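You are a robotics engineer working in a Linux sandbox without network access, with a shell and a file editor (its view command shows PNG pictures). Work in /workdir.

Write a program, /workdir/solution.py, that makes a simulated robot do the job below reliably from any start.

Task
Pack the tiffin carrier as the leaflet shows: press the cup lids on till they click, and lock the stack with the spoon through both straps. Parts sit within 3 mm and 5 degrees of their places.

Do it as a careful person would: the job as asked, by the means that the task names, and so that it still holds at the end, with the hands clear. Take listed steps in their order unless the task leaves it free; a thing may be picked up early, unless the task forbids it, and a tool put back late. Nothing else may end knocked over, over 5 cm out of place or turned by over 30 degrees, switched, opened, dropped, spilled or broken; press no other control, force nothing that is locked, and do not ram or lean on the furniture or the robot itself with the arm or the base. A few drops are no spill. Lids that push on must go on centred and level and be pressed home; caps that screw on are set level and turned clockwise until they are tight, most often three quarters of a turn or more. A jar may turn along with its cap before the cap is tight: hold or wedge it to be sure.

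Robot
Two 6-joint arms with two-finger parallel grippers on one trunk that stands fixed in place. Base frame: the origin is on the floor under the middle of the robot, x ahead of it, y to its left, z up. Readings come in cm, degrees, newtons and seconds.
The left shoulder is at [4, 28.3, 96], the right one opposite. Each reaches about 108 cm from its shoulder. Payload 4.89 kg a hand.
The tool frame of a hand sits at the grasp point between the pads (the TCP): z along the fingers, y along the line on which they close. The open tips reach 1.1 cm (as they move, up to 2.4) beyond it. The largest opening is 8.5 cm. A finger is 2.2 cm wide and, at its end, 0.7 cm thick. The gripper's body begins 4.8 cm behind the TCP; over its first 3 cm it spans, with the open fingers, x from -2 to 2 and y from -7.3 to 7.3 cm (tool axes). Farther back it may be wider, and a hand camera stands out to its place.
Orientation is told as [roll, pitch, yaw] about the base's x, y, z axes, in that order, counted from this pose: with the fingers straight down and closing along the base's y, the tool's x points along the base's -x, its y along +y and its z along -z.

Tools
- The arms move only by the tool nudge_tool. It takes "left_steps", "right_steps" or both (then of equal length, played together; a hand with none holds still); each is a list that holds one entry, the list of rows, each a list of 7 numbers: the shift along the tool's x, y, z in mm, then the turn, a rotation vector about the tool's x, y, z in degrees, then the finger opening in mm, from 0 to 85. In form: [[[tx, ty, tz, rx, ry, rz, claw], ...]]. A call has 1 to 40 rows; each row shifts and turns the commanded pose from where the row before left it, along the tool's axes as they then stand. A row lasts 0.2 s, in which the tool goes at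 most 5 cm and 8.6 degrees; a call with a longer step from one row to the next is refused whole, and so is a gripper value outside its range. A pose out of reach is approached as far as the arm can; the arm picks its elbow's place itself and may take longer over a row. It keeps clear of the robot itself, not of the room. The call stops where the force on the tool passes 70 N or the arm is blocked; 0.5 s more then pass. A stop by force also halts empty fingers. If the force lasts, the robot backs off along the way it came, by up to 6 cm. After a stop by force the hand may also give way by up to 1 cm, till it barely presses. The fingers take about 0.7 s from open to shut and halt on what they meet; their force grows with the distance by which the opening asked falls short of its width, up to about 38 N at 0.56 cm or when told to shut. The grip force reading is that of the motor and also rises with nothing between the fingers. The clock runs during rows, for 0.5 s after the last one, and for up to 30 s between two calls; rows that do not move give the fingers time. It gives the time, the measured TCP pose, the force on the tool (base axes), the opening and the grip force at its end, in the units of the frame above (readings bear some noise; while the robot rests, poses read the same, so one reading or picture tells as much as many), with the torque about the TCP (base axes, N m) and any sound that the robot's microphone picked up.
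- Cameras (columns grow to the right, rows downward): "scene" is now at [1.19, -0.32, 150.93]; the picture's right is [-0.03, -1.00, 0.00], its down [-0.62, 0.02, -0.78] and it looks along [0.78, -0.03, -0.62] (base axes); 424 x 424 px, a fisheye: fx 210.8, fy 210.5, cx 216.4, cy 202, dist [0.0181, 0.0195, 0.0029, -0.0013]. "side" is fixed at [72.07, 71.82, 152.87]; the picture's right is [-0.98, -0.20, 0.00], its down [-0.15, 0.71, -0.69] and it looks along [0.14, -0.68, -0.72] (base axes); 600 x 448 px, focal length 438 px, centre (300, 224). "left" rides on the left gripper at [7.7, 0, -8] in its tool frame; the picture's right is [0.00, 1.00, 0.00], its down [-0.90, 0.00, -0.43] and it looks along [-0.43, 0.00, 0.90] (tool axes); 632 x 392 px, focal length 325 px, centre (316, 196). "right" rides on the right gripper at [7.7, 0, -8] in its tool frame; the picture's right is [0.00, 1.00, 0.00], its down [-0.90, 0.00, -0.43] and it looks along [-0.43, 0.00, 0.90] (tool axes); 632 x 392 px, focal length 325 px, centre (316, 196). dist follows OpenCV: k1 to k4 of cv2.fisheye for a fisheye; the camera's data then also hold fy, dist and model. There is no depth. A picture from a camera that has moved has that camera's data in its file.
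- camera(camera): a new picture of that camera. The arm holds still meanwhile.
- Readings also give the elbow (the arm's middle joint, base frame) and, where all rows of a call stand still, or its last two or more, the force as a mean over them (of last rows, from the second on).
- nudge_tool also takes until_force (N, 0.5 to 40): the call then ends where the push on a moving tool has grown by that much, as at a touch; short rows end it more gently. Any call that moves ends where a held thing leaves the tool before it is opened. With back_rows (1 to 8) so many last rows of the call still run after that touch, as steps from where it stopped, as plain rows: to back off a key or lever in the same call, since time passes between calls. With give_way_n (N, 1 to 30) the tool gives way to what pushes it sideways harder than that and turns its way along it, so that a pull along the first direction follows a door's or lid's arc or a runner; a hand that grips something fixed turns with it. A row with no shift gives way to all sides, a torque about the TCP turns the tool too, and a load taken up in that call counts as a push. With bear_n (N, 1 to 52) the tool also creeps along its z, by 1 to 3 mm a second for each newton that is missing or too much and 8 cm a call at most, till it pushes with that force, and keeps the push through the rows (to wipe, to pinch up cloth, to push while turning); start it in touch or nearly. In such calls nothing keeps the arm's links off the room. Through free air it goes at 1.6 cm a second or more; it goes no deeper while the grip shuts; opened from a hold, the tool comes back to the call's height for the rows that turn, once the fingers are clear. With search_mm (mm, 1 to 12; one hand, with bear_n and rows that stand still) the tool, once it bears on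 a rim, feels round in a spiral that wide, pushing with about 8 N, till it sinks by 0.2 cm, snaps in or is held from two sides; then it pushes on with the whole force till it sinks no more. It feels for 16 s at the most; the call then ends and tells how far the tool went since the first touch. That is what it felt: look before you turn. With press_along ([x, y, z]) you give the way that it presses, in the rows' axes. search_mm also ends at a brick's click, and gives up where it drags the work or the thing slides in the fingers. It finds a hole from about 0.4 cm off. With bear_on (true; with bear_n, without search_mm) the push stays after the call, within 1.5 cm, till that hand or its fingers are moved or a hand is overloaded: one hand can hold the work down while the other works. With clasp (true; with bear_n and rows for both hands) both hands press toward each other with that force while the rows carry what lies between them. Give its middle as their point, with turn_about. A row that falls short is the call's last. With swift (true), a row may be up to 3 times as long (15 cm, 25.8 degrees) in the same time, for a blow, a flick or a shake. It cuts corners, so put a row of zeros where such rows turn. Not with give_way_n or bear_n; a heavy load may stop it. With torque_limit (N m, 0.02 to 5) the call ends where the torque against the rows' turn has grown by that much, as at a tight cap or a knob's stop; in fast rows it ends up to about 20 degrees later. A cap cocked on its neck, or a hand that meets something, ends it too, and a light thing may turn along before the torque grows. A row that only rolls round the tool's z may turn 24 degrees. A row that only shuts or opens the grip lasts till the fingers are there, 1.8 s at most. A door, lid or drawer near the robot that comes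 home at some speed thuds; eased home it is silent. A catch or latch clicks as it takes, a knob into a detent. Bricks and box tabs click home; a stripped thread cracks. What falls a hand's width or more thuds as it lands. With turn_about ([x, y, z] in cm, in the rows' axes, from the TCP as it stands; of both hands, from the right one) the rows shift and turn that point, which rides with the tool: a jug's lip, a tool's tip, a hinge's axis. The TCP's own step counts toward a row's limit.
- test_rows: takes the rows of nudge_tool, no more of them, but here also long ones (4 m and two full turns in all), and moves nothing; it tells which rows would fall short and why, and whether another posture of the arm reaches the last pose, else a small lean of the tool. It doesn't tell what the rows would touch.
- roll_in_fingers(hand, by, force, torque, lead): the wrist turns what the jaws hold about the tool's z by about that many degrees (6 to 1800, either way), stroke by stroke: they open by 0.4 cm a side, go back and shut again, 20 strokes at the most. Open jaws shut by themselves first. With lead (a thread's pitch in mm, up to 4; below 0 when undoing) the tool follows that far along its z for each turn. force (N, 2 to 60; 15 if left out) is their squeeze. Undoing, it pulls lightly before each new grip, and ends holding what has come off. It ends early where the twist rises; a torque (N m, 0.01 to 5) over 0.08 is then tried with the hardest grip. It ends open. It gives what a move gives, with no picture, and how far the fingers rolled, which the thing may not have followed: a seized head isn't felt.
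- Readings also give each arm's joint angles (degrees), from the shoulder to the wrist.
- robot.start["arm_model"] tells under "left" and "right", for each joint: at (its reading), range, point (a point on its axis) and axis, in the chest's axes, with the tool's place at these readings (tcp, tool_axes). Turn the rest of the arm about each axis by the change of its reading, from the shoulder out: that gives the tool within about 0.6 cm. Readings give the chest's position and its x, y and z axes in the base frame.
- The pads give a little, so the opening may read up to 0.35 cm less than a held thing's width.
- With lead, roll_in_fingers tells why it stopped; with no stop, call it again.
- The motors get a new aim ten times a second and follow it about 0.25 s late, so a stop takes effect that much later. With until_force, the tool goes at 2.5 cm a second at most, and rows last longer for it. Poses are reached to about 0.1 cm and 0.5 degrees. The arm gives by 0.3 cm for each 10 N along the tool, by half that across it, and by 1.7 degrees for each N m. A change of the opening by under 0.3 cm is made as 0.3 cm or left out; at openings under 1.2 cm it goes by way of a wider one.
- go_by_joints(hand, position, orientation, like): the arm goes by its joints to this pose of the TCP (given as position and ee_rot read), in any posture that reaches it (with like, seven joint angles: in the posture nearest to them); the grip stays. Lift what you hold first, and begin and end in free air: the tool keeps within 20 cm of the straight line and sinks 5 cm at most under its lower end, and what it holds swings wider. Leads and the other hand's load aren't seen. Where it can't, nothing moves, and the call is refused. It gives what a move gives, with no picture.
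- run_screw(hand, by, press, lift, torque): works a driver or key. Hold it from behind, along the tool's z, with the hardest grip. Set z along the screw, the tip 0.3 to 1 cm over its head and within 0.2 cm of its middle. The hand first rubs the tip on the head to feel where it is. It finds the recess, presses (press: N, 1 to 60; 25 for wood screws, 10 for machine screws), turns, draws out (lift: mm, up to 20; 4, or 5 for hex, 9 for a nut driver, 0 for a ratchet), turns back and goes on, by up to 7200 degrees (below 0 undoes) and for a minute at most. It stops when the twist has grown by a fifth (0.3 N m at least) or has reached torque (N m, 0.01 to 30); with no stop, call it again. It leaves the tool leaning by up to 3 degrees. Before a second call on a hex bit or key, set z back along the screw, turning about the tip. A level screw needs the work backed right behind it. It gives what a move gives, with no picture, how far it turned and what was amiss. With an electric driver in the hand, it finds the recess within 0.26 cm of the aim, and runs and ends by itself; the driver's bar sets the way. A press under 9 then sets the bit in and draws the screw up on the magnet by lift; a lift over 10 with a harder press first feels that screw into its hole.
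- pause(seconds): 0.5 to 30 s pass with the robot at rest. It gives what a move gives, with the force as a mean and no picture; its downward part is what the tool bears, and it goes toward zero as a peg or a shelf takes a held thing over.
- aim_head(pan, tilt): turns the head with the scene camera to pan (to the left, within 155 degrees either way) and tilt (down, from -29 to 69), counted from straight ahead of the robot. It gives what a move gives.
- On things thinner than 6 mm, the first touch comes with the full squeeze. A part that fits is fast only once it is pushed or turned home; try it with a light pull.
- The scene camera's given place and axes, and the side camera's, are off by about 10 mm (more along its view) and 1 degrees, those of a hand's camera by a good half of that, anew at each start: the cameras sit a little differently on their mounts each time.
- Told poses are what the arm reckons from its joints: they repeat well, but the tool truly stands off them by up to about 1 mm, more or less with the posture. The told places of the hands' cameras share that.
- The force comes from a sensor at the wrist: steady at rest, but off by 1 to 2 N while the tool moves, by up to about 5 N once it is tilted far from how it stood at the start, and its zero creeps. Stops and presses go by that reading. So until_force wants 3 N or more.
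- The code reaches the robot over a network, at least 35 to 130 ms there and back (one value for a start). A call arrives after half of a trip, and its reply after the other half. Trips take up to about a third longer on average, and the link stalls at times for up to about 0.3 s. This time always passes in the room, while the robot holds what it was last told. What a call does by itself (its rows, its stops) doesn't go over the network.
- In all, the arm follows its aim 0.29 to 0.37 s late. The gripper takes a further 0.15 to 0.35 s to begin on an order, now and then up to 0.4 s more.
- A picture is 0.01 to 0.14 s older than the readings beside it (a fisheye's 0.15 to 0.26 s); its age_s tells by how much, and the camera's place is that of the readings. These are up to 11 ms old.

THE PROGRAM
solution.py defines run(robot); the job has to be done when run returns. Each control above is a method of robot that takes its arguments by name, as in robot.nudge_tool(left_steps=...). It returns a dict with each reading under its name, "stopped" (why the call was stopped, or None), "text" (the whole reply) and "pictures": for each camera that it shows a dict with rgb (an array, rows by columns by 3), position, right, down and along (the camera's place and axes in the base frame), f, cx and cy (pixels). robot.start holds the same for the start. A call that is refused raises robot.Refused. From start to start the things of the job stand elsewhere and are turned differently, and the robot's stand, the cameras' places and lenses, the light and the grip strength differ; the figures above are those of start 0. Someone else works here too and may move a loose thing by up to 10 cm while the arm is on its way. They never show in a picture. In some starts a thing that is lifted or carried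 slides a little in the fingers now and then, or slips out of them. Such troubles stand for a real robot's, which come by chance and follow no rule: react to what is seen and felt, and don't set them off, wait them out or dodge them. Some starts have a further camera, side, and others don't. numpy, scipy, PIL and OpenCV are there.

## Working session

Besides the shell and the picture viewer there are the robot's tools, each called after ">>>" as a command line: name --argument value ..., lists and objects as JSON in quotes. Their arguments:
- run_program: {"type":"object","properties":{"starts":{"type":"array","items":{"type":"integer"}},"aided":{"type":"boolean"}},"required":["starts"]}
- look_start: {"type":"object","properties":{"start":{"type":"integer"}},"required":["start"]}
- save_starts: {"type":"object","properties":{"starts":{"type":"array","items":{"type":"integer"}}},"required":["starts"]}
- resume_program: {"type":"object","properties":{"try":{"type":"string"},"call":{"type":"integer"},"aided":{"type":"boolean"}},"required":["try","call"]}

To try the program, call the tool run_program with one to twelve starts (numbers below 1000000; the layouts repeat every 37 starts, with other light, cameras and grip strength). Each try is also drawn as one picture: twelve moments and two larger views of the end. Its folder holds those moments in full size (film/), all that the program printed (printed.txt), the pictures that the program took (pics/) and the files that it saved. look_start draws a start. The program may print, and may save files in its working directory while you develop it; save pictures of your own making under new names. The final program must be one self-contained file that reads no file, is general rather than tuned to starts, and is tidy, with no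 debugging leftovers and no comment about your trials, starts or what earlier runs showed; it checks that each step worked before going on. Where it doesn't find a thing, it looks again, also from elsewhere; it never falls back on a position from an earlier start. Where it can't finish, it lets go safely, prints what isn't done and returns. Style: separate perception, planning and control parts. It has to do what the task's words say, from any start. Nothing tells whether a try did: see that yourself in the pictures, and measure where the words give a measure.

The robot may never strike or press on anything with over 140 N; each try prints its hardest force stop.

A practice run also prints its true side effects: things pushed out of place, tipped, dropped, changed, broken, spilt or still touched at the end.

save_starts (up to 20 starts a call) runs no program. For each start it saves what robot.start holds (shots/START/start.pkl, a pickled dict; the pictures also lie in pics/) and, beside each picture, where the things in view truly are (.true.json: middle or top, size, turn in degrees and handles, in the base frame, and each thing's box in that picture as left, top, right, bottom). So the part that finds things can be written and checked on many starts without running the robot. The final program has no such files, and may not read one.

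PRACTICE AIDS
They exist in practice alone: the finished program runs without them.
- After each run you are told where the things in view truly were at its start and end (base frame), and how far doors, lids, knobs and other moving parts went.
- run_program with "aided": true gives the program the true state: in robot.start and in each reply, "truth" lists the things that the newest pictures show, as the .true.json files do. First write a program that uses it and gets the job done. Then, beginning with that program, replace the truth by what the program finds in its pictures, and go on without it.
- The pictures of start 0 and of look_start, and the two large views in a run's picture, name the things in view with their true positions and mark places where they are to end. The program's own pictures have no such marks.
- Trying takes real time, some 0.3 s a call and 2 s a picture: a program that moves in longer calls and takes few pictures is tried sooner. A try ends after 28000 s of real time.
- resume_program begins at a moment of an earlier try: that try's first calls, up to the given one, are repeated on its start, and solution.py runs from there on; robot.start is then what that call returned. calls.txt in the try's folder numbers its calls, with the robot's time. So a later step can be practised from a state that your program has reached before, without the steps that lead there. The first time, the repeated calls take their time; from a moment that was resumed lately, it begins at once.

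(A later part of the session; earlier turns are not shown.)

```bash
cd /workdir; cat src/p4_planning.py src/p5_control.py
```

```text
# ======================================================================================
# Planning
# ======================================================================================

@dataclass(eq=False)
class Step:
    """A step of the leaflet. The seat is in the frame's axes, whose x runs through both straps."""
    name: str
    shape: Shape
    seat: np.ndarray
    colour: int = 0  # of a cup: its rank among the three, from green over yellow to red
    cup: "Step" = None  # of a lid: the cup that it closes


def around(radius, angle, height):
    return pose(radius * heading(angle) + height * UP)


FOOTING = Step("frame", FRAME, pose())
CUPS = [Step(f"{name} relish", CUP, around(3.1, angle, 0.95), colour)
        for name, angle, colour in (("green", 90, 0), ("red", 210, 2), ("yellow", 330, 1))]
LIDS = [Step(f"lid of the {cup.name}", LID, cup.seat @ LID_SEAT, cup=cup) for cup in CUPS]
DUMPLINGS = [Step(f"dumpling {n + 1}", DUMPLING, around(3.3, 30 + 120 * n, 6.55)) for n in range(3)]
LOCK = Step("spoon", SPOON, pose([2.27, 0, 16.93]))
TIERS = [[FOOTING],
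         [Step("first deep tin", DEEP_TIN, pose(0.45 * UP))],
         [*CUPS, *LIDS],
         [Step("second deep tin", DEEP_TIN, pose(5.95 * UP))],
         [Step("divider", DIVIDER, pose(6.45 * UP)), *DUMPLINGS],
         [Step("flatbread tin", BREAD_TIN, pose(11.45 * UP))],
         [Step("cover", COVER, pose(14.55 * UP))],
         [Step("handle", HANDLE, pose(16.55 * UP))],
         [LOCK]]
STEPS = [step for tier in TIERS for step in tier]
SMALL_PARTS = [*[CUP, LID, DUMPLING] * 3, DIVIDER, HANDLE, SPOON]
TINS = [DEEP_TIN, DEEP_TIN, BREAD_TIN, COVER]


@dataclass
class Grip:
    """How a kind of part is held."""
    tips: tuple  # where the fingertips go, in the part's frame
    width: float  # of what lies between the pads
    opening: float  # of the fingers on their way to the part
    release: float  # and on their way from it
    leans: tuple  # of the hand, about the line on which the fingers close
    sways: tuple = (0,)  # of the hand, out of that line
    yaws: tuple = (0,)
    spins: tuple = tuple(range(0, 360, 10))  # turns about the part's axis that give as good a hold
    squeeze: float = 0.0  # the opening that is asked for to hold it
    near: float = 3.5  # the length of the last stretch, which runs along the part's axis

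    def styles(self, higher):
        """The tool's poses in the part's frame, before any spin."""
        for yaw, sway, lean in itertools.product(self.yaws, self.sways, self.leans):
            tips = np.add(self.tips, (higher + 0.6 * abs(np.sin(np.radians(lean)))) * UP)
            axes = turned(X, sway) @ turned(Y, lean) @ pose(axes=FINGERS_DOWN)
            yield level_pose(tips, yaw) @ axes @ pose(-fingertip(self.width) * UP)


def either_way(*angles):
    return tuple(sorted({sign * angle for angle in angles for sign in (1, -1)}))


def wall_grip(height):
    return Grip((5.93, 0, height), 0.4, 2.6, 1.6, either_way(0, 12), yaws=(90, 270))


GRIPS = {
    FRAME: Grip((6.4, 0, 16), 0.3, 3.0, 2.5, either_way(0, 15, 30), yaws=(90, 270), spins=(0, 180)),
    DEEP_TIN: wall_grip(3.5), BREAD_TIN: wall_grip(2.1), COVER: wall_grip(1.0),
    CUP: Grip((0, 0, 1.75), 4.7, 6.4, 5.2, either_way(0, 8, 14, 28), spins=tuple(range(0, 360, 5))),
    LID: Grip((0, 0, 1.05), 1.4, 3.4, 2.1, either_way(0, 8, 14, 28, 40)),
    CLOSED_CUP: Grip((0, 0, 3.6), 1.4, 2.4, 2.1, either_way(0, 8, 14)),
    DIVIDER: Grip((0, 0, 2.25), 1.25, 3.2, 2.0, either_way(0, 10, 20), near=6.5),
    DUMPLING: Grip((0, 0, 0.98), 3.75, 5.8, 4.3, either_way(0, 3, 12, 16, 30), squeeze=3.66),
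    HANDLE: Grip((0, 0, 3.7), 1.6, 3.6, 3.0, (0,), sways=either_way(0, 12, 24), spins=(0, 180)),
    SPOON: Grip((3.75, 0, -0.3), 1.0, 2.0, 2.0, (-22,), either_way(0, 5, 10, 15, 20), yaws=(180,), spins=(0,)),
    THREADED_SPOON: Grip((BOWL - 0.1, 0, -1.0), 3.15, 4.8, 4.4, (-26,), either_way(0, 4), yaws=(180,), spins=(0,)),
}


@dataclass
class Seating:
    """How a kind of part is brought down on its seat."""
    offsets: list  # in the frame's axes, tried in turn while it comes to rest too high
    too_high: float = 0.45
    rim: float = 0.0  # the height over its seat at which it may catch on the way


CROSS = [(0, 0), (0, 0.15), (0, -0.15), (0.15, 0), (-0.15, 0)]
SEATINGS = {
    **dict.fromkeys(TINS, Seating(CROSS, 0.3)), LID: Seating(CROSS),
    DIVIDER: Seating([(0, 0), *(r * heading(a)[:2] for r in (0.16, 0.3) for a in (30, 150, 270))], rim=5.5),
    HANDLE: Seating([(x, y) for y in (0, 0.25, -0.25) for x in (0, 0.1, -0.1, 0.2, -0.2)], rim=1.95),
}

# How far short of its seat the spoon is with its tip clear of the carrier, with its tip in the far strap,
# and when fingers on its stem are sure to have met the near strap.
LINED_UP, THROUGH, PAST_TOUCH = 17.5, 2.0, 1.0
# The offsets of its tip, to the side and upward, that are tried in turn where it butts.
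AIMS = [(aside, up) for aside in (0, 0.4, -0.4) for up in (0, 0.2, -0.2, 0.4, -0.4, 0.6, -0.6)]
WINDOW_PLAY = 0.15  # by which the stem is over its seat when it is in the middle of a strap's window

WORKING_REACH = 84.0  # from the nearer arm's base to a carrier that a hand can still get into
TIGHT, AMPLE, TRANSIT = -0.1, 1.2, 2.5  # clearances: the least, enough for work, enough for speed


class Scene:
    """Where everything is."""

    def __init__(self, boards):
        self.boards = boards
        self.loose = []
        self.stack = None  # the frame, with the tins that are in it
        self.packed = {}  # the parts that lie open in the stack, by their step
        self.done = []  # the steps whose parts are covered or fixed for good

    @property
    def table(self):
        """A pose on the table top, midway between the boards, with y from the right one to the left."""
        right, left = (board.place for board in self.boards)
        return level_pose((right + left) / 2, bearing(left - right) - 90)

    @property
    def site(self):
        """The best pose for the frame: at the front of the gap, with its straps to the left and the right."""
        return self.table @ level_pose(-9 * X, -90)

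    @property
    def overhead(self):
        """The height above which the carrier isn't met, wherever it stands."""
        return TABLE_HEIGHT + max(FRAME.height, self.stack.shape.height if self.stack else 0) + 1.5

    def parts(self, without=None):
        leaflet = Part(LEAFLET, self.table @ pose(BOARD_SIZE / 2 * X))
        everything = [leaflet, *self.loose, *filter(None, [self.stack]), *self.packed.values()]
        return [part for part in everything if part is not without]

    def shape_for(self, step):
        return CLOSED_CUP if any(other.cup is step for other in self.done) else step.shape

    def waiting(self):
        """The steps whose parts aren't in the stack."""
        return [step for step in STEPS if step not in self.done and step not in self.packed]

    def missing(self):
        """The shapes of the parts that should be lying about but haven't been found."""
        shapes = [self.shape_for(step) for step in self.waiting()]
        for part in self.loose:
            shapes.remove(part.shape)
        return shapes

    def candidates(self, step):
        """The parts that will do for a step, the most convenient first."""
        if step in self.packed:
            return [self.packed[step]]
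        parts = [part for part in self.loose if part.shape is self.shape_for(step)]
        if self.shape_for(step) is CUP:
            rank = sum(other.shape is CUP and other.colour < step.colour for other in self.waiting())
            return [sorted(parts, key=lambda cup: cup.redness)[min(rank, len(parts) - 1)]]
        return sorted(parts, key=lambda part: (not self.in_stack(part.place), tilt_of(part.pose) > 8,
                                               apply(inverse(self.table), part.place)[0]))

    def seat_of(self, step):
        if step.cup:
            return aligned(self.packed[step.cup].pose, UP) @ LID_SEAT
        return self.stack.pose @ step.seat

    def finish(self, tier):
        """From now on the tier's tin or handle counts as a part of the stack; the rest gets covered."""
        for step in self.packed:
            if step.shape.radius > 6:
                self.stack.shape = joined("stack", self.stack.shape, step.shape, step.seat, period=180,
                                          rests=[0], doubts=FRAME.doubts, least_score=FRAME.least_score)
        self.done += [step for step in tier if step not in self.done]
        self.packed = {}

    def remove(self, part):
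        self.loose = [other for other in self.loose if other is not part]
        self.packed = {step: other for step, other in self.packed.items() if other is not part}

    def move_stack(self, seen):
        """Stand the stack where it was seen, the same way round as before, with what lies in it."""
        old, yaw = self.stack.pose, yaw_of(self.stack.pose)
        self.stack.pose = level_pose([*seen.place[:2], TABLE_HEIGHT], yaw + wrapped(yaw_of(seen.pose) - yaw, 180))
        for part in self.packed.values():
            part.pose = self.stack.pose @ inverse(old) @ part.pose

    def in_stack(self, point):
        return self.stack is not None and norm((point - self.stack.place)[:2]) < 7

    def rest_heights(self, part):
        """The heights at which the part can be taken to lie level if it looks nearly so."""
        if not self.in_stack(part.place):
            return np.add(TABLE_HEIGHT, part.shape.rests)
        return [self.seat_of(DUMPLINGS[0])[2, 3]] * (part.shape is DUMPLING)

    def ground(self, points):
        """The height of the table or of a board under each point."""
        heights = np.full(len(points), TABLE_HEIGHT)
        for board in self.boards:
            local = apply(inverse(board.pose), points)
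            heights += BOARD_THICKNESS * (abs(local[:, :2]) < board.shape.surface[:, :2].max(0)).all(1)
        return heights


class Space:
    """The room that one hand has, with what it holds, among the things of the scene."""

    def __init__(self, scene, side, without=None):
        self.scene, self.side = scene, side
        self.points = np.vstack([part.surface for part in (*scene.boards, *scene.parts(without))])

    def clearance(self, tool, width, held=None):
        low, high = hand_boxes(round(width, 1))
        local = apply(inverse(tool), self.points)
        local[:, 1] = abs(local[:, 1])
        near = local[((local > low.min(0) - TRANSIT) & (local < high.max(0) + TRANSIT)).all(1)]
        gaps = [signed_length(np.maximum(low[:, None] - near, near - high[:, None])).min(initial=TRANSIT)]
        balls = posture(self.side, tool).wrist
        tall = self.points[self.points[:, 2] > balls[:, 2].min() - WRIST_RADIUS - TRANSIT]
        gaps.append(norm(tall - balls[:, None]).min(initial=np.inf) - WRIST_RADIUS)
        outermost = apply(tool, hand_corners(round(width, 1)))
        if held:
            carried = tool @ held.pose
            local = apply(inverse(carried), self.points)
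            near = local[norm(local - held.shape.height / 2 * UP) < held.shape.size + TRANSIT]
            gaps += [solid.distance(near).min(initial=TRANSIT) for solid in held.shape.solids]
            outermost = np.vstack([outermost, apply(carried, held.shape.surface[::3])])
        return min(*gaps, (outermost[:, 2] - self.scene.ground(outermost)).min())

    def least_clearance(self, corners, width, held=None, spacing=1.5, give_up=-np.inf):
        """The clearance along a path, or minus infinity if the arm can't follow it."""
        least, allowed = np.inf, max(posture(self.side, corners[0]).strain + 0.1, 0)
        for tool in reversed(path_through(self.side, corners, spacing, 4 * spacing)):
            if posture(self.side, tool).strain > allowed:
                return -np.inf
            least = min(least, self.clearance(tool, width, held))
            if least < give_up:
                break
        return least

    def merit(self, way, width):
        """How good a way to or from a part is: clear of things, and away from the arm's limits."""
        arm = posture(self.side, way[0])
        if arm.strain > -0.3:
            return -np.inf
        clearance = self.least_clearance(way, width, give_up=TIGHT)
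        if clearance < TIGHT:
            return -np.inf
        return min(clearance, AMPLE) - 0.1 * (arm.roll / 180) ** 2 - 0.02 * max(0, arm.reach - 75)


def path_through(side, corners, stride, turn):
    """Tool poses along straight legs. The hand turns about the vertical, the way its wrist allows."""
    poses = [corners[0]]
    for A, B in zip(corners, corners[1:]):
        a, b = posture(side, A), posture(side, B)
        *_, z, w = Rotation.from_matrix(B[:3, :3] @ A[:3, :3].T).as_quat()
        expected = (b.swing - a.swing) - (b.roll - a.roll)
        twist = expected + wrapped(2 * np.degrees(np.arctan2(z, w)) - expected)
        untwisted = pose(place_of(B), rotation(-twist * UP) @ B[:3, :3])
        tilting = norm(step_of(inverse(A) @ untwisted)[3:])
        longest = max(norm(place_of(B) - place_of(A)) / stride, np.hypot(twist, tilting) / turn, 1e-3)
        for share in steps(0, 1, 1 / longest)[1:]:
            T = between(A, untwisted, share)
            poses.append(pose(place_of(T), rotation(share * twist * UP) @ T[:3, :3]))
    return poses


def within_reach(side, tool, spare):
    """The pose, drawn toward the arm's base as far as needed to leave this much reach to spare."""
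    inward = unit((ARM_BASE[side] - place_of(tool)) * [1, 1, 0])
    for pull in range(40):
        if posture(side, shifted(tool, pull * inward)).reach < LONGEST_REACH - spare:
            break
    return shifted(tool, pull * inward)


def plan_route(space, start, goal, width, held):
    """Corners of a path that goes up, across at the lowest clear height, and down; or None."""
    ends = [place_of(start)[2], place_of(goal)[2]]
    needed = [min(space.clearance(tool, width, held), AMPLE) - 0.3 for tool in (start, goal)]
    for height, spare in itertools.product(max(ends) + np.arange(0, 30, 2.5), (0.2, 4, 10)):
        tops = [within_reach(space.side, shifted(tool, (height - z) * UP) if height > z + 1 else tool, spare)
                for tool, z in zip((start, goal), ends)]
        legs = (tops, TRANSIT - 0.3), ([start, tops[0]], needed[0]), ([tops[1], goal], needed[1])
        if posture(space.side, tops[1]).strain > 0:
            continue
        if all(space.least_clearance(leg, width, held, 2.0, least) >= least for leg, least in legs):
            return [top for top, end in zip(tops, (start, goal)) if not np.allclose(top, end)] + [goal]
    return None


def plan_view(space, target, distance, roll, width, held):
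    """A tool pose from which the camera sees the target, from this distance or a little more."""
    outward = bearing(target - ARM_BASE[space.side])
    hand = pose(axes=FINGERS_DOWN)
    hand = turned(UP, posture(space.side, shifted(hand, target)).swing - roll) @ hand
    changes = itertools.product(range(0, 26, 2), range(-30, 60, 3))
    for farther, swing in sorted(changes, key=lambda change: change[0] + 0.4 * abs(change[1])):
        centred = shifted(hand, -apply(hand @ MOUNT, (distance + farther) * UP))
        tool = pose(target) @ turned(heading(outward - 90), swing) @ centred
        lowest = apply(tool, np.vstack([hand_corners(WIDE_OPEN), *([held.surface] if held else [])]))[:, 2].min()
        arm = posture(space.side, tool)
        if lowest > space.scene.overhead and arm.reach > SHORTEST_REACH + 6 and arm.strain < -0.5:
            if space.clearance(tool, width, held) >= TRANSIT:
                return tool
    return None


def way_to(scene, shape, target, grasp):
    """Tool poses for a part at the target pose: in free air, near, and at the part."""
    inside, last = scene.in_stack(place_of(target)), GRIPS[shape].near
    rise = max(scene.overhead - place_of(target)[2], last + 1) if inside else last + 5.5
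    near = target @ pose(last * UP) @ grasp
    if inside and shape.radius > 3:
        outer = shifted(near, (rise - last) * UP)
    else:
        outer = near @ pose((last - rise) / abs(grasp[2, 2]) * UP)
    return [outer, near, target @ grasp]


def threading_pose(seat, held, short, aside, up):
    """The tool's pose with the held spoon this far short of its seat and its tip aimed this far off.

    The spoon swings about the point that lies in the near strap when the tip is at the far one.
    """
    span = 12.8
    swing = pose(axes=rotation(np.degrees([0, up, -aside]) / span))
    return seat @ pose([short + TIP + span, 0, WINDOW_PLAY]) @ swing @ pose(-(TIP + span) * X) @ inverse(held.pose)


@dataclass
class Transfer:
    side: str
    grasp: np.ndarray  # the tool in the part's frame
    turn: float  # of the part on its seat, by which it doesn't look any different
    merit: float


def turns_of(shape):
    return range(0, 360, shape.period) if shape.period else GRIPS[shape].spins


def plan_transfer(scene, sides, part, target):
    """The best way for one of the arms to take the part and to put it at the target; or None."""
    for higher in (0, 0.2, 0.4):
        plans = transfers(scene, sides, part, target, higher)
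        if plans:
            return max(plans, key=lambda plan: plan.merit)
    return None


def transfers(scene, sides, part, target, higher):
    """The ways that can be gone with the part held this much higher than is best."""
    grip, plans = GRIPS[part.shape], []
    for side in sorted(sides, key=lambda side: norm(part.place - ARM_BASE[side])):
        space = Space(scene, side, without=part)
        for style in grip.styles(higher):
            def merits(where, width):
                ways = {spin: way_to(scene, part.shape, where, turned(UP, spin) @ style) for spin in grip.spins}
                return {spin: space.merit(way, width) for spin, way in ways.items()}

            puts = merits(target, grip.release)
            if max(puts.values()) > -np.inf:
                slant = 0.01 * (180 - tilt_of(style))
                for (spin, take), turn in itertools.product(merits(part.pose, grip.opening).items(),
                                                            turns_of(part.shape)):
                    put = puts.get((spin + turn) % 360, -np.inf)
                    merit = min(take, put) + 0.2 * (take + put) - slant
                    plans.append(Transfer(side, turned(UP, spin) @ style, turn, merit))
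        if any(plan.merit > 0 for plan in plans):
            break
    return [plan for plan in plans if plan.merit > -np.inf]


def plan_turn(scene, side, held, target):
    """The best turn on its seat for a part that is already held; or None."""
    space, grasp = Space(scene, side, without=held), inverse(held.pose)
    merits = {turn: space.merit(way_to(scene, held.shape, target @ turned(UP, turn), grasp),
                                GRIPS[held.shape].release) for turn in turns_of(held.shape)}
    return max((turn for turn in merits if merits[turn] > -np.inf), key=merits.get, default=None)


def reach_to(point):
    return min(norm((point - base)[:2]) for base in ARM_BASE.values())


def free_spots(scene, part, wished):
    """Level poses for the part on even ground, with room round them and near the wished pose."""
    others, farthest = scene.parts(without=part), np.inf
    if part.shape is FRAME:
        farthest = max(WORKING_REACH, reach_to(place_of(scene.site)) + 1)
    elif scene.stack is None:
        others.append(Part(FRAME, scene.site))
    taken = np.vstack([other.surface[::3, :2] for other in others])
    rim = (part.shape.radius + 1) * heading(np.arange(0, 360, 30))
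    ranked = []
    for spot in apply(scene.table, grid(steps(-9, 9, 1), steps(-44, 44, 1), [0]).reshape(-1, 3)):
        ground = scene.ground(spot + rim)
        room = norm(taken - spot[:2]).min(initial=np.inf) - part.shape.radius
        if np.ptp(ground) == 0 and room > 1 and reach_to(spot) < farthest:
            spot[2] = ground[0]
            ranked.append((min(room, 5) - 0.3 * norm((spot - place_of(wished))[:2]), spot))
    ranked.sort(key=lambda entry: -entry[0])
    return [level_pose(spot, yaw_of(wished)) for _, spot in ranked[:60:5]]


def misfit(part, seat):
    """How far a part is off its seat, as a share of what is allowed."""
    error = inverse(seat) @ part.pose
    yaw = abs(wrapped(yaw_of(error), part.shape.period)) if part.shape.period else 0
    raised = abs(apply(error, part.shape.surface) - part.shape.surface)[:, 2].max()
    return max(norm(place_of(error)[:2]) / 0.3, raised / 0.5, tilt_of(error) / 5, yaw / 5)


# ======================================================================================
# Control
# ======================================================================================

MOST_ROWS, STILL = 40, np.zeros(6)


class Setback(Exception):
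    """Something went wrong that a fresh look and another try may put right."""


class NoWay(Setback):
    """The arm can't get to where it should go."""


def rows_through(poses):
    """Steps in mm and degrees from pose to pose. The robot works in tenths, so each makes up for the last."""
    rows, reached, units = [], poses[0], np.array([10, 10, 10, 1, 1, 1])
    for goal in poses[1:]:
        rows.append(np.round(units * step_of(inverse(reached) @ goal), 1))
        reached = nudged(reached, rows[-1] / units)
    return rows


class Arm:
    """One arm with its hand and camera. Poses are in the frame in which its pictures are told."""

    def __init__(self, robot, side):
        self.robot, self.side, self.lens = robot, side, Lens()
        self.claw = WIDE_OPEN  # the opening asked for
        self.held = None  # the part between the fingers, with its pose in the tool frame
        self.least_width = 0.0  # below which the fingers have lost it
        self.way_out = []  # poses that lead back into free air
        self.bias = np.zeros(3)  # of the tool's reading against the camera's
        self.heard = ""
        self.read(robot.start)

    def read(self, reply):
        def own(name):
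            return reply[f"{self.side}_{name}"]

        axes = Rotation.from_euler("xyz", own("ee_rot"), degrees=True).as_matrix() @ FINGERS_DOWN
        self.pose, self.width = pose(own("position") - self.bias, axes), own("gripper_width")
        self.force = np.array(reply.get(f"{self.side}_mean force", own("wrist_force")))
        self.heard += str(reply.get("heard", ""))

    @property
    def place(self):
        return place_of(self.pose)

    def short_of(self, seat):
        """How far the held part is out along the seat's x."""
        return place_of(inverse(seat) @ self.pose @ self.held.pose)[0]

    def look(self):
        """A new view, in which the held part is measured too."""
        picture = self.robot.camera(camera=self.side)["pictures"][self.side]
        self.lens.note(picture, shifted(self.pose, self.bias))
        view = View(picture, self.lens, self.width)
        self.bias += self.place - place_of(view.tool)
        self.pose = view.tool
        if self.held:
            view.held = seen_in_hand(self.held, view)
            self.held.pose = inverse(view.tool) @ view.held.pose
        return view

    def send(self, rows, **options):
        """Run rows of six numbers at the present opening. Gives the reason if they were cut short."""
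        rows = [[*map(float, row), 10.0 * self.claw] for row in rows]
        reply = self.robot.nudge_tool(**{f"{self.side}_steps": [rows]}, **options)
        self.read(reply)
        if self.held and self.width < self.least_width:
            name, self.held = self.held.shape.name, None
            raise Setback(f"the {name} slipped out of the fingers")
        return reply["stopped"] or ""

    def go(self, corners, stride, turn, **options):
        """Go along straight legs. Tells whether a touch ended it.

        A soft part is at times reported lost while it is still held, so that alone ends nothing.
        """
        for corner in corners:
            for _ in range(10):
                rows = rows_through(path_through(self.side, [self.pose, corner], stride, turn))
                stop = self.send([*rows, STILL, STILL][:MOST_ROWS], **options)
                if (stop or len(rows) <= MOST_ROWS) and "left the tool" not in stop:
                    break
            if stop:
                return True
        return False

    def move(self, corners):
        """Go briskly through free air."""
        if self.go(corners, 3.0 if self.held else 4.5, 8.3) or norm(self.place - place_of(corners[-1])) > 1:
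            raise NoWay("the arm was held up on its way")

    def feel(self, corners, force, stride):
        """Go slowly, up to a touch with this force. Tells whether there was one."""
        return self.go(corners, stride, 4 * stride + 1, until_force=force)

    def creep(self, corners, force=6.0):
        """Go slowly where there is little room and nothing should be touched."""
        if self.feel(corners, force, 0.5):
            raise Setback("the hand touched something")

    def wait(self, rows=3):
        self.send([STILL] * rows)

    def set_claw(self, opening):
        if opening != self.claw:
            self.claw = opening
            self.wait(1)

    def take_hold(self, part, grip, grasp):
        """Close the fingers, gently if the part is soft, and check that it is between them."""
        opening = self.claw
        if grip.squeeze:
            for margin in (0.68, 0.34):
                self.set_claw(grip.squeeze + margin)
        self.set_claw(grip.squeeze)
        self.wait(2)
        if abs(self.width - grip.width) > 0.25:
            self.set_claw(opening)
            raise Setback(f"the fingers didn't close on the {part.shape.name}")
        self.held, self.least_width = replace(part, pose=inverse(grasp)), self.width - 0.2

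    def let_go(self):
        """Gives the part that was held, at the pose where it was let go."""
        part, self.held = replace(self.held, pose=self.pose @ self.held.pose), None
        self.set_claw(GRIPS[part.shape].release)
        self.wait(2)
        return part

    def lower(self, goal, rim=0.0):
        """Feel the held part down, with care at the height of a rim that it may catch on.

        Tells how far above the goal it came to rest.
        """
        def height():
            return self.place[2] - place_of(goal)[2]

        quick, slow, free = (5.0, 0.4), (4.0, 0.08), self.force[2]
        stages = [(height(), *quick), *([(rim + 0.4, *quick), (rim - 0.5, *slow)] if rim else []), (0.9, *quick),
                  (0.0, 3.0, 0.08) if self.held.shape is DUMPLING else (-0.5, *slow)]
        for level, force, stride in stages:
            if level <= height():
                if self.feel([shifted(goal, level * UP)], force, stride) or self.force[2] > free + 1.5:
                    break
        return height()

    def press_till_snap(self):
        """Push straight down, harder each time. Tells whether a snap was heard."""
        for force in (22.0, 28.0, 34.0):
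            self.feel([shifted(self.pose, -1.9 * UP)], force, 0.05)
            if "snap" in self.heard:
                return True
        return False

    def withdraw(self):
        """Back out into free air the way the hand came."""
        while self.way_out:
            if place_of(self.way_out[0])[2] > self.place[2] - 0.5:
                self.creep(self.way_out[:1], force=9.0)
            self.way_out.pop(0)
```

```bash
cd /workdir; cat src/p1_geometry.py src/p2_models.py
```

```text
"""Pack the tiffin carrier as its leaflet shows and lock it with the spoon.

The file has six parts: geometry, models of the things and of the robot, perception, planning,
control, and the job that ties them together. Lengths are in cm, angles in degrees, forces in
newtons. A pose is a 4 x 4 matrix.
"""
import contextlib
import functools
import itertools
from dataclasses import dataclass, field, replace

import cv2
import numpy as np
from scipy.spatial.transform import Rotation

# ======================================================================================
# Geometry
# ======================================================================================

X, Y, UP = np.eye(3)
FINGERS_DOWN = np.diag([-1.0, 1.0, -1.0])


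def norm(v):
    return np.linalg.norm(v, axis=-1)


def unit(v):
    v = np.asarray(v, float)
    return v / (norm(v)[..., None] + 1e-12)


def heading(angle):
    """Level unit vector(s) at this angle from x."""
    a = np.radians(angle)
    return np.stack([np.cos(a), np.sin(a), np.zeros_like(a)], -1)


def bearing(v):
    return np.degrees(np.arctan2(v[1], v[0]))


def wrapped(angle, period=360):
    return (angle + period / 2) % period - period / 2


def angle_between(a, b):
    return np.degrees(np.arccos(np.clip(unit(a) @ unit(b), -1, 1)))


def rotation(vector):
    return Rotation.from_rotvec(vector, degrees=True).as_matrix()


def rotation_vector(matrix):
    return Rotation.from_matrix(matrix).as_rotvec(degrees=True)


def pose(position=(0, 0, 0), axes=np.eye(3)):
    T = np.eye(4)
    T[:3, :3], T[:3, 3] = axes, position
    return T


def turned(axis, angle):
    return pose(axes=rotation(unit(axis) * angle))


def level_pose(position, yaw=0.0):
    return pose(position) @ turned(UP, yaw)


def inverse(T):
    return pose(-T[:3, :3].T @ T[:3, 3], T[:3, :3].T)


def shifted(T, offset):
    return pose(T[:3, 3] + offset, T[:3, :3])


def apply(T, points):
    return np.asarray(points, float) @ T[:3, :3].T + T[:3, 3]


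def place_of(T):
    return T[:3, 3]


def yaw_of(T):
    return bearing(T[:3, 0])


def tilt_of(T):
    return angle_between(T[:3, 2], UP)


def aligned(T, axis):
    """T, turned about its origin by the least that brings its z onto the axis."""
    swing = unit(np.cross(T[:3, 2], axis)) * angle_between(T[:3, 2], axis)
    return pose(place_of(T), rotation(swing) @ T[:3, :3])


def nudged(T, step):
    """T after a shift along and a turn about its own axes, given as six numbers."""
    return T @ pose(step[:3], rotation(step[3:]))


def step_of(T):
    return np.append(place_of(T), rotation_vector(T[:3, :3]))


def between(A, B, share):
    swing = rotation_vector(A[:3, :3].T @ B[:3, :3])
    position = (1 - share) * place_of(A) + share * place_of(B)
    return pose(position, A[:3, :3] @ rotation(share * swing))


def grid(*axes):
    return np.stack(np.meshgrid(*axes, indexing="ij"), -1)


# ======================================================================================
# Models: the parts and the robot
# ======================================================================================

TABLE_HEIGHT = 74.0
BOARD_SIZE, BOARD_THICKNESS, BOARD_SPACING = 31.0, 1.6, 61.0
BOWL, TIP = 8.55, -10.75  # along the spoon: the middle of its bowl, and the end of its stem
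SKIN = 0.04  # solids are this much smaller when they hide things, so that their own edges show


@dataclass
class Ring:
    """A solid of revolution between two radii and two heights."""
    inner: float
    outer: float
    low: float
    high: float
    frame: np.ndarray = field(default_factory=pose)

    def hides(self, eye, points):
        start = apply(inverse(self.frame), eye)
        ray = (points - eye) @ self.frame[:3, :3]
        ends = (np.array([[self.low + SKIN], [self.high - SKIN]]) - start[2]) / (ray[:, 2] + 1e-9)
        enter, leave = np.maximum(ends.min(0), 0), np.minimum(ends.max(0), 1)
        nearest = np.clip(-(ray[:, :2] @ start[:2]) / (norm(ray[:, :2]) ** 2 + 1e-9), enter, leave)
        radius = norm(start[:2] + np.array([nearest, enter, leave])[..., None] * ray[:, :2])
        outside_bore = radius[1:].max(0) > self.inner + SKIN
        return (enter < leave) & (radius[0] < self.outer - SKIN) & outside_bore

    def surface(self):
        rims = [(self.outer, z) for z in steps(self.low, self.high, 0.7)]
        rims += [(r, self.high) for r in steps(self.inner, self.outer, 0.7)[:-1]]
        circles = [r * heading(steps(0, 360, 25 / max(r, 0.3))) + z * UP for r, z in rims]
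        return apply(self.frame, np.vstack(circles))

    def distance(self, points):
        local = apply(inverse(self.frame), points)
        radius, height = norm(local[:, :2]), local[:, 2]
        sideways = np.maximum(radius - self.outer, (self.inner or -np.inf) - radius)
        return signed_length(np.column_stack([sideways, np.maximum(self.low - height, height - self.high)]))


@dataclass
class Box:
    low: tuple
    high: tuple
    frame: np.ndarray = field(default_factory=pose)

    def hides(self, eye, points):
        start = apply(inverse(self.frame), eye)
        ray = (points - eye) @ self.frame[:3, :3]
        ends = (np.add([[self.low], [self.high]], [[[SKIN]], [[-SKIN]]]) - start) / (ray + 1e-9)
        return np.maximum(ends.min(0).max(1), 0) < np.minimum(ends.max(0).min(1), 1)

    def surface(self):
        points = grid(*(steps(a, b, 0.7) for a, b in zip(self.low, self.high)))
        return apply(self.frame, points.reshape(-1, 3))

    def distance(self, points):
        local = apply(inverse(self.frame), points)
        return signed_length(np.maximum(self.low - local, local - self.high))


def signed_length(excess):
    """Distance from a box, given how far beyond its faces a point is; below 0 inside."""
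    return norm(np.maximum(excess, 0)) + np.minimum(excess.max(-1), 0)


def steps(first, last, longest):
    return np.linspace(first, last, int(np.ceil(abs(last - first) / longest - 1e-9)) + 1)


# An edge is an array of samples: a point, the edge's direction there, and a radius. Where the
# radius isn't zero, the edge is the outline of a round body with the point on its axis.

def edge(points, directions, radius=0.0):
    directions = np.broadcast_to(unit(directions), points.shape)
    return np.column_stack([points, directions, np.full(len(points), radius)])


def circle(radius, height, count=None):
    count = count or int(16 + 7 * radius)
    angles = np.arange(count) * 360 / count
    return edge(radius * heading(angles) + height * UP, heading(angles + 90))


def line(start, end, spacing=0.5, radius=0.0):
    start, run = np.array(start, float), np.subtract(end, start)
    count = max(1, round(norm(run) / spacing))
    return edge(start + np.outer((np.arange(count) + 0.5) / count, run), run, radius)


def polyline(corners, spacing=0.5):
    return np.vstack([line(a, b, spacing) for a, b in zip(corners, corners[1:])])


def rectangle(x0, x1, y0, y1, z, spacing=0.5):
    return polyline([(x0, y0, z), (x1, y0, z), (x1, y1, z), (x0, y1, z), (x0, y0, z)], spacing)


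def outline(start, end, radius, spacing=0.5):
    return np.vstack([line(start, end, spacing, radius), line(end, start, spacing, radius)])


def bead(radius, height, thickness):
    """Both outlines of a rolled rim."""
    core = circle(radius, height)
    return np.vstack([edge(core[:, :3], sign * core[:, 3:6], thickness) for sign in (-1, 1)])


def moved(T, samples):
    return np.column_stack([apply(T, samples[:, :3]), samples[:, 3:6] @ T[:3, :3].T, samples[:, 6]])


class Shape:
    """A kind of part. Its origin lies under its middle, level with its foot."""

    def __init__(self, name, edges, solids, period=0, leans=(), rests=(0, BOARD_THICKNESS),
                 patch=None, food=False, doubts=(), least_score=0.35):
        self.name, self.edges, self.solids = name, np.vstack(edges), solids
        self.period = period  # turn about z after which it looks the same; 0 if it is round
        self.leans = leans  # tilts at which it rests when it hangs over a board's edge
        self.rests = rests  # heights over the table at which it may lie level
        self.patch, self.food = patch, food  # a circle on its top, and whether that shows food or steel
        self.doubts = doubts  # moves that hardly change how it looks from afar
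        self.least_score = least_score  # that a find must have to be believed
        self.surface = np.vstack([solid.surface() for solid in solids])
        self.height = self.surface[:, 2].max()
        self.radius = norm(self.surface[:, :2]).max()
        self.size = np.hypot(self.radius, self.height / 2)


def tin_shape(name, height, floor):
    """An open tin with a rounded rim; floor is the radius and height of what is seen inside it."""
    edges = [bead(5.96, height - 0.14, 0.15), circle(*floor), circle(6.08, 0.5),
             outline(0.5 * UP, (height - 0.3) * UP, 6.08)]
    return Shape(name, edges, [Ring(5.8, 6.1, 0.5, height - 0.14), Ring(5.9, 6.02, 0.5, height),
                                Ring(0, 5.8, 0, floor[1])],
                 leans=[15], patch=circle(3, floor[1]), food=floor[1] > 1, least_score=0.45)


def cup_shape():
    edges = [circle(2.35, 3), circle(2.04, 3), circle(2.35, 0), outline(0 * UP, 3 * UP, 2.35)]
    return Shape("cup", edges, [Ring(2.04, 2.35, 0, 3), Ring(0, 2.04, 0, 1.8)], leans=[25, 38],
                 patch=circle(0.8, 1.9), food=True, least_score=0.42)


def lid_shape():
    edges = [circle(2.46, 0.7), circle(0.48, 2.2, 12),
             outline(1.0 * UP, 2.0 * UP, 0.7, 0.3), circle(0.7, 1.95, 12)]
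    solids = [Ring(0, 1.9, 0, 0.5), Ring(0, 2.45, 0.5, 0.72), Ring(0, 0.7, 0.72, 1.97),
              Ring(0, 0.5, 1.9, 2.2)]
    return Shape("lid", edges, solids, leans=[25, 38, 51], patch=circle(1.7, 0.75), least_score=0.42)


def divider_shape():
    edges, solids = [circle(0.6, 3.6, 12), outline(2 * UP, 3.6 * UP, 0.63, 0.4)], [Ring(0, 0.63, 0, 3.6)]
    for angle, y in itertools.product((90, 210, 330), (-0.12, 0.12)):
        side = polyline([(0.7, y, 2), (5.65, y, 2), (5.65, y, 0), (0.7, y, 0)])
        edges.append(moved(turned(UP, angle), side))
    solids += [Box((0, -0.12, 0), (5.65, 0.12, 2), turned(UP, angle)) for angle in (90, 210, 330)]
    return Shape("divider", edges, solids, period=120, leans=[20], least_score=0.4)


def dumpling_shape():
    edges = [edge(np.tile(1.8 * UP, (40, 1)), heading(np.arange(40) * 9.0), 2.0)]
    solids = [Ring(0, 0.7, 0, 3.6), Ring(0, 1.5, 0.65, 2.95), Ring(0, 1.85, 1.3, 2.3)]
    return Shape("dumpling", edges, solids, patch=circle(0.7, 3.6), food=True)


def frame_shape():
    edges = [circle(6.27, 0.95), circle(5.82, 0.95), circle(6.25, 0)]
    solids = [Ring(0, 6.25, 0, 0.4), Ring(5.82, 6.25, 0, 0.95)]
    for sign in (-1, 1):
        for x in (6.25 * sign, 6.55 * sign):
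            edges.append(polyline([(x, -1, 1), (x, -1, 17.9), (x, -0.55, 18.5), (x, 0.55, 18.5),
                                   (x, 1, 17.9), (x, 1, 1)], 0.7))
        solids.append(Box((6.4 * sign - 0.15, -1, 0), (6.4 * sign + 0.15, 1, 18.5)))
    return Shape("frame", edges, solids, period=180, rests=[0],
                 doubts=[turned(UP, angle) for angle in range(0, 180, 4)], least_score=0.42)


def handle_shape():
    along_x = pose([0, 0, 4.7]) @ turned(Y, 90)
    edges = [rectangle(-7.4, 7.4, -1.7, 1.7, 0.3), outline((-3, 0, 4.7), (3, 0, 4.7), 0.8),
             *(rectangle(x - 0.22, x + 0.22, -1.15, 1.15, 0.3) for x in (-6.4, 6.4))]
    solids = [Box((-7.4, -1.7, 0), (7.4, 1.7, 0.3)), Ring(0, 0.8, -3, 3, along_x)]
    return Shape("handle", edges, solids, period=180, rests=(0, 1.6, 2.4), least_score=0.5)


def spoon_shape(name, least_score):
    angles = np.linspace(-150, 150, 24)
    rims = [edge(heading(angles) * half_axes + [BOWL, 0, 0.3], heading(angles + 90) * half_axes)
            for half_axes in ([2.2, 1.6, 0], [2.085, 1.485, 0])]
    stem = polyline([(6.4, -0.5, 0.3), (-9.55, -0.5, 0.3), (TIP, -0.15, 0.3), (TIP, 0.15, 0.3),
                     (-9.55, 0.5, 0.3), (6.4, 0.5, 0.3)])
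    solids = [Box((TIP, -0.5, 0), (6.4, 0.5, 0.3)), Ring(0, 1.6, 0, 0.3, pose(BOWL * X))]
    return Shape(name, [stem, *rims], solids, period=360, rests=(0.3, 1.9, 2.8), least_score=least_score,
                 doubts=[level_pose(shift * X, yaw) for shift in steps(-6, 6, 0.5) for yaw in (0, 180)])


def board_shape(depth, width):
    x, y = depth / 2, width / 2
    board = Shape("board", [rectangle(-x, x, -y, y, BOARD_THICKNESS, 1.0)],
                  [Box((-x, -y, 1.5), (x, y, BOARD_THICKNESS))], period=180, rests=[0],
                  doubts=[pose(shift * way) for shift in steps(-3, 3, 0.4) for way in (X, Y)])
    board.surface = rectangle(-x, x, -y, y, BOARD_THICKNESS)[:, :3]
    return board


def leaflet_shape():
    """A wall just in front of the leaflet, which leans back from behind the boards."""
    lean = turned(Y, 28)
    leaflet = Shape("leaflet", [np.zeros((0, 7))], [Box((0, -30, 0), (0.3, 30, 33), lean)])
    leaflet.surface = apply(lean, grid([0.0], steps(-30, 30, 1.5), steps(0, 33, 1.5)).reshape(-1, 3))
    return leaflet


def joined(name, base, top, seat, **options):
    """The shape of base with top fixed to it at the pose seat."""
    solids = [replace(solid, frame=seat @ solid.frame) for solid in top.solids]
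    return Shape(name, [base.edges, moved(seat, top.edges)], [*base.solids, *solids], **options)


FRAME, CUP, LID, DIVIDER = frame_shape(), cup_shape(), lid_shape(), divider_shape()
DUMPLING, HANDLE = dumpling_shape(), handle_shape()
SPOON, THREADED_SPOON = spoon_shape("spoon", 0.58), spoon_shape("threaded spoon", 0.45)
DEEP_TIN = tin_shape("deep tin", 6.0, (5.7, 0.45))
BREAD_TIN = tin_shape("flatbread tin", 3.6, (5.56, 1.1))
COVER = tin_shape("cover", 2.0, (5.7, 0.45))
LID_SEAT = pose(2.55 * UP)
CLOSED_CUP = joined("closed cup", CUP, LID, LID_SEAT)
BOARDS, LEAFLET = (board_shape(32.4, 30), board_shape(30, 30)), leaflet_shape()


@dataclass(eq=False)
class Part:
    shape: Shape
    pose: np.ndarray
    score: float = 0.0  # how well the pictures bore this pose out, from 0 to 1
    redness: float = 0.0  # of a cup's relish

    @property
    def place(self):
        return place_of(self.pose)

    @property
    def middle(self):
        return apply(self.pose, self.shape.height / 2 * UP)

    @property
    def surface(self):
        return apply(self.pose, self.shape.surface)

    def hides(self, eye, points):
        back = inverse(self.pose)
        eye, points = apply(back, eye), apply(back, points)
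        return np.any([solid.hides(eye, points) for solid in self.shape.solids], axis=0)


# The robot. MOUNT is the pose of a hand's camera in the tool frame.

ARM_BASE = {"left": np.array([6.0, 42.0, 96.0]), "right": np.array([6.0, -42.0, 96.0])}
MOUNT = pose([7.7, 0, -8]) @ turned(Y, -25.486) @ turned(UP, 90)
WIDE_OPEN = 8.5
SHORTEST_REACH, LONGEST_REACH, WIDEST_ROLL, WRIST_RADIUS = 24.0, 79.3, 168, 7.0


def fingertip(width):
    """How far the fingertips reach beyond the TCP at this opening."""
    return np.sqrt(5.75 ** 2 - (width / 2 - 0.57) ** 2) - 3.3


def finger_boxes(width):
    """Boxes round the finger on the +y side: half its size in x, then its span in y and z."""
    inner, tip, share = width / 2, fingertip(width), width / WIDE_OPEN
    knee_y, knee_z = 6.3 + share, -6.35 - 2.4 * share
    boxes = [(half, inner, inner + thickness, tip - far, tip - near) for half, thickness, near, far in (
        (1.1, 0.73, 0, 3.8), (0.7, 1.28, 0.65, 4.6), (1.25, 1.05, 3.82, 5.8), (1.25, 1.33, 4.1, 5.8),
        (1.2, 2.85, 4.4, 5.8), (1.2, 3.1, 4.7, 5.8))]
    boxes += [(1.6, 0, max(inner + 0.9, 1.6), -8.5, tip - 5.7), (1.95, 0, max(inner, 2.0), -8.5, -5.2)]
    for k in range(3):
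        boxes.append((1.25 + 0.05 * k, 0, np.interp(k + 1, (0, 3), (inner + 3.1, knee_y)),
                      knee_z - 1.2, np.interp(k, (0, 3), (tip - 4.9, knee_z + 0.9))))
    return [((-x, y0, z0), (x, y1, z1)) for x, y0, y1, z0, z1 in boxes]


@functools.cache
def hand_boxes(width):
    """Low and high corners of boxes round the +y half of the hand, with its camera and wrist."""
    body = [((-3, 0, -10), (3, 3.8, -5.2)), ((-3.8, 0, -22), (3.8, 2.2, -9)),
            ((-2.2, 0, -22), (2.2, 3.8, -9)), ((-3.1, 0, -22), (3.1, 3.1, -9)),
            ((6.6, 0, -12), (9.5, 1.5, -8.8)), ((3, 0, -13.2), (7, 1, -10.5)),
            ((-5.5, 0, -12.5), (-3, 1.65, -8.6))]
    return np.moveaxis(np.array(finger_boxes(width) + body, float), 1, 0)


@functools.cache
def hand_corners(width):
    half = np.vstack([grid(*zip(low, high)).reshape(-1, 3) for low, high in zip(*hand_boxes(width))])
    return np.vstack([half, half * [1, -1, 1]])


@dataclass
class Posture:
    reach: float  # from the shoulder to the forearm's end
    roll: float  # of the last joint
    swing: float  # of the first joint
    wrist: np.ndarray  # middles of balls that enclose the wrist and the forearm's end

    @property
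    def strain(self):
        """By how much the arm is beyond its limits; below zero while it is within them."""
        return max(SHORTEST_REACH - self.reach, self.reach - LONGEST_REACH, abs(self.roll) - WIDEST_ROLL)


def posture(side, tool):
    """How the arm stands, elbow up, with its tool at this pose."""
    offset = 13.4 if side == "right" else -13.4
    wrist = place_of(tool) - 24.2 * tool[:3, 2]
    outward = wrist - ARM_BASE[side]
    swing = bearing(outward) - np.degrees(np.arcsin(np.clip(offset / norm(outward[:2]), -1, 1)))
    across = heading(swing + 90)
    link = unit(np.cross(tool[:3, 2], across))
    forearm_end = wrist - 10 * link - offset * across
    roll = np.degrees(np.arctan2(tool[:3, 1] @ link, -tool[:3, 0] @ link))
    balls = np.array([wrist, wrist - 10 * link, forearm_end])
    return Posture(norm(forearm_end - ARM_BASE[side]), roll, swing, balls)


def pad_edges(width):
    """The edges of the pads that the hand's camera sees, and a step to the bright side of each."""
    face, tip = width / 2, fingertip(width)
    near, far, root = face + 0.15, face + 0.68, tip - 3.79
    edges = [(line((1.1, near, root), (1.1, near, tip - 0.5), 0.2), Y),
             (line((1.1, far, root), (1.1, far, tip - 1.3), 0.2), -Y),
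             (line((1.1, near + 0.1, root), (1.1, far - 0.1, root), 0.04), UP),
             (line((-1.1, face, root), (-1.1, face, tip - 0.5), 0.2), -X),
             (line((-0.6, face, tip), (0.6, face, tip), 0.08), UP)]
    samples = np.vstack([samples for samples, _ in edges])
    brighter = np.vstack([np.tile(0.1 * way, (len(samples), 1)) for samples, way in edges])
    mirror = np.diag([1.0, -1.0, 1.0, 1.0])
    return np.vstack([samples, moved(mirror, samples)]), np.vstack([brighter, apply(mirror, brighter)])
```

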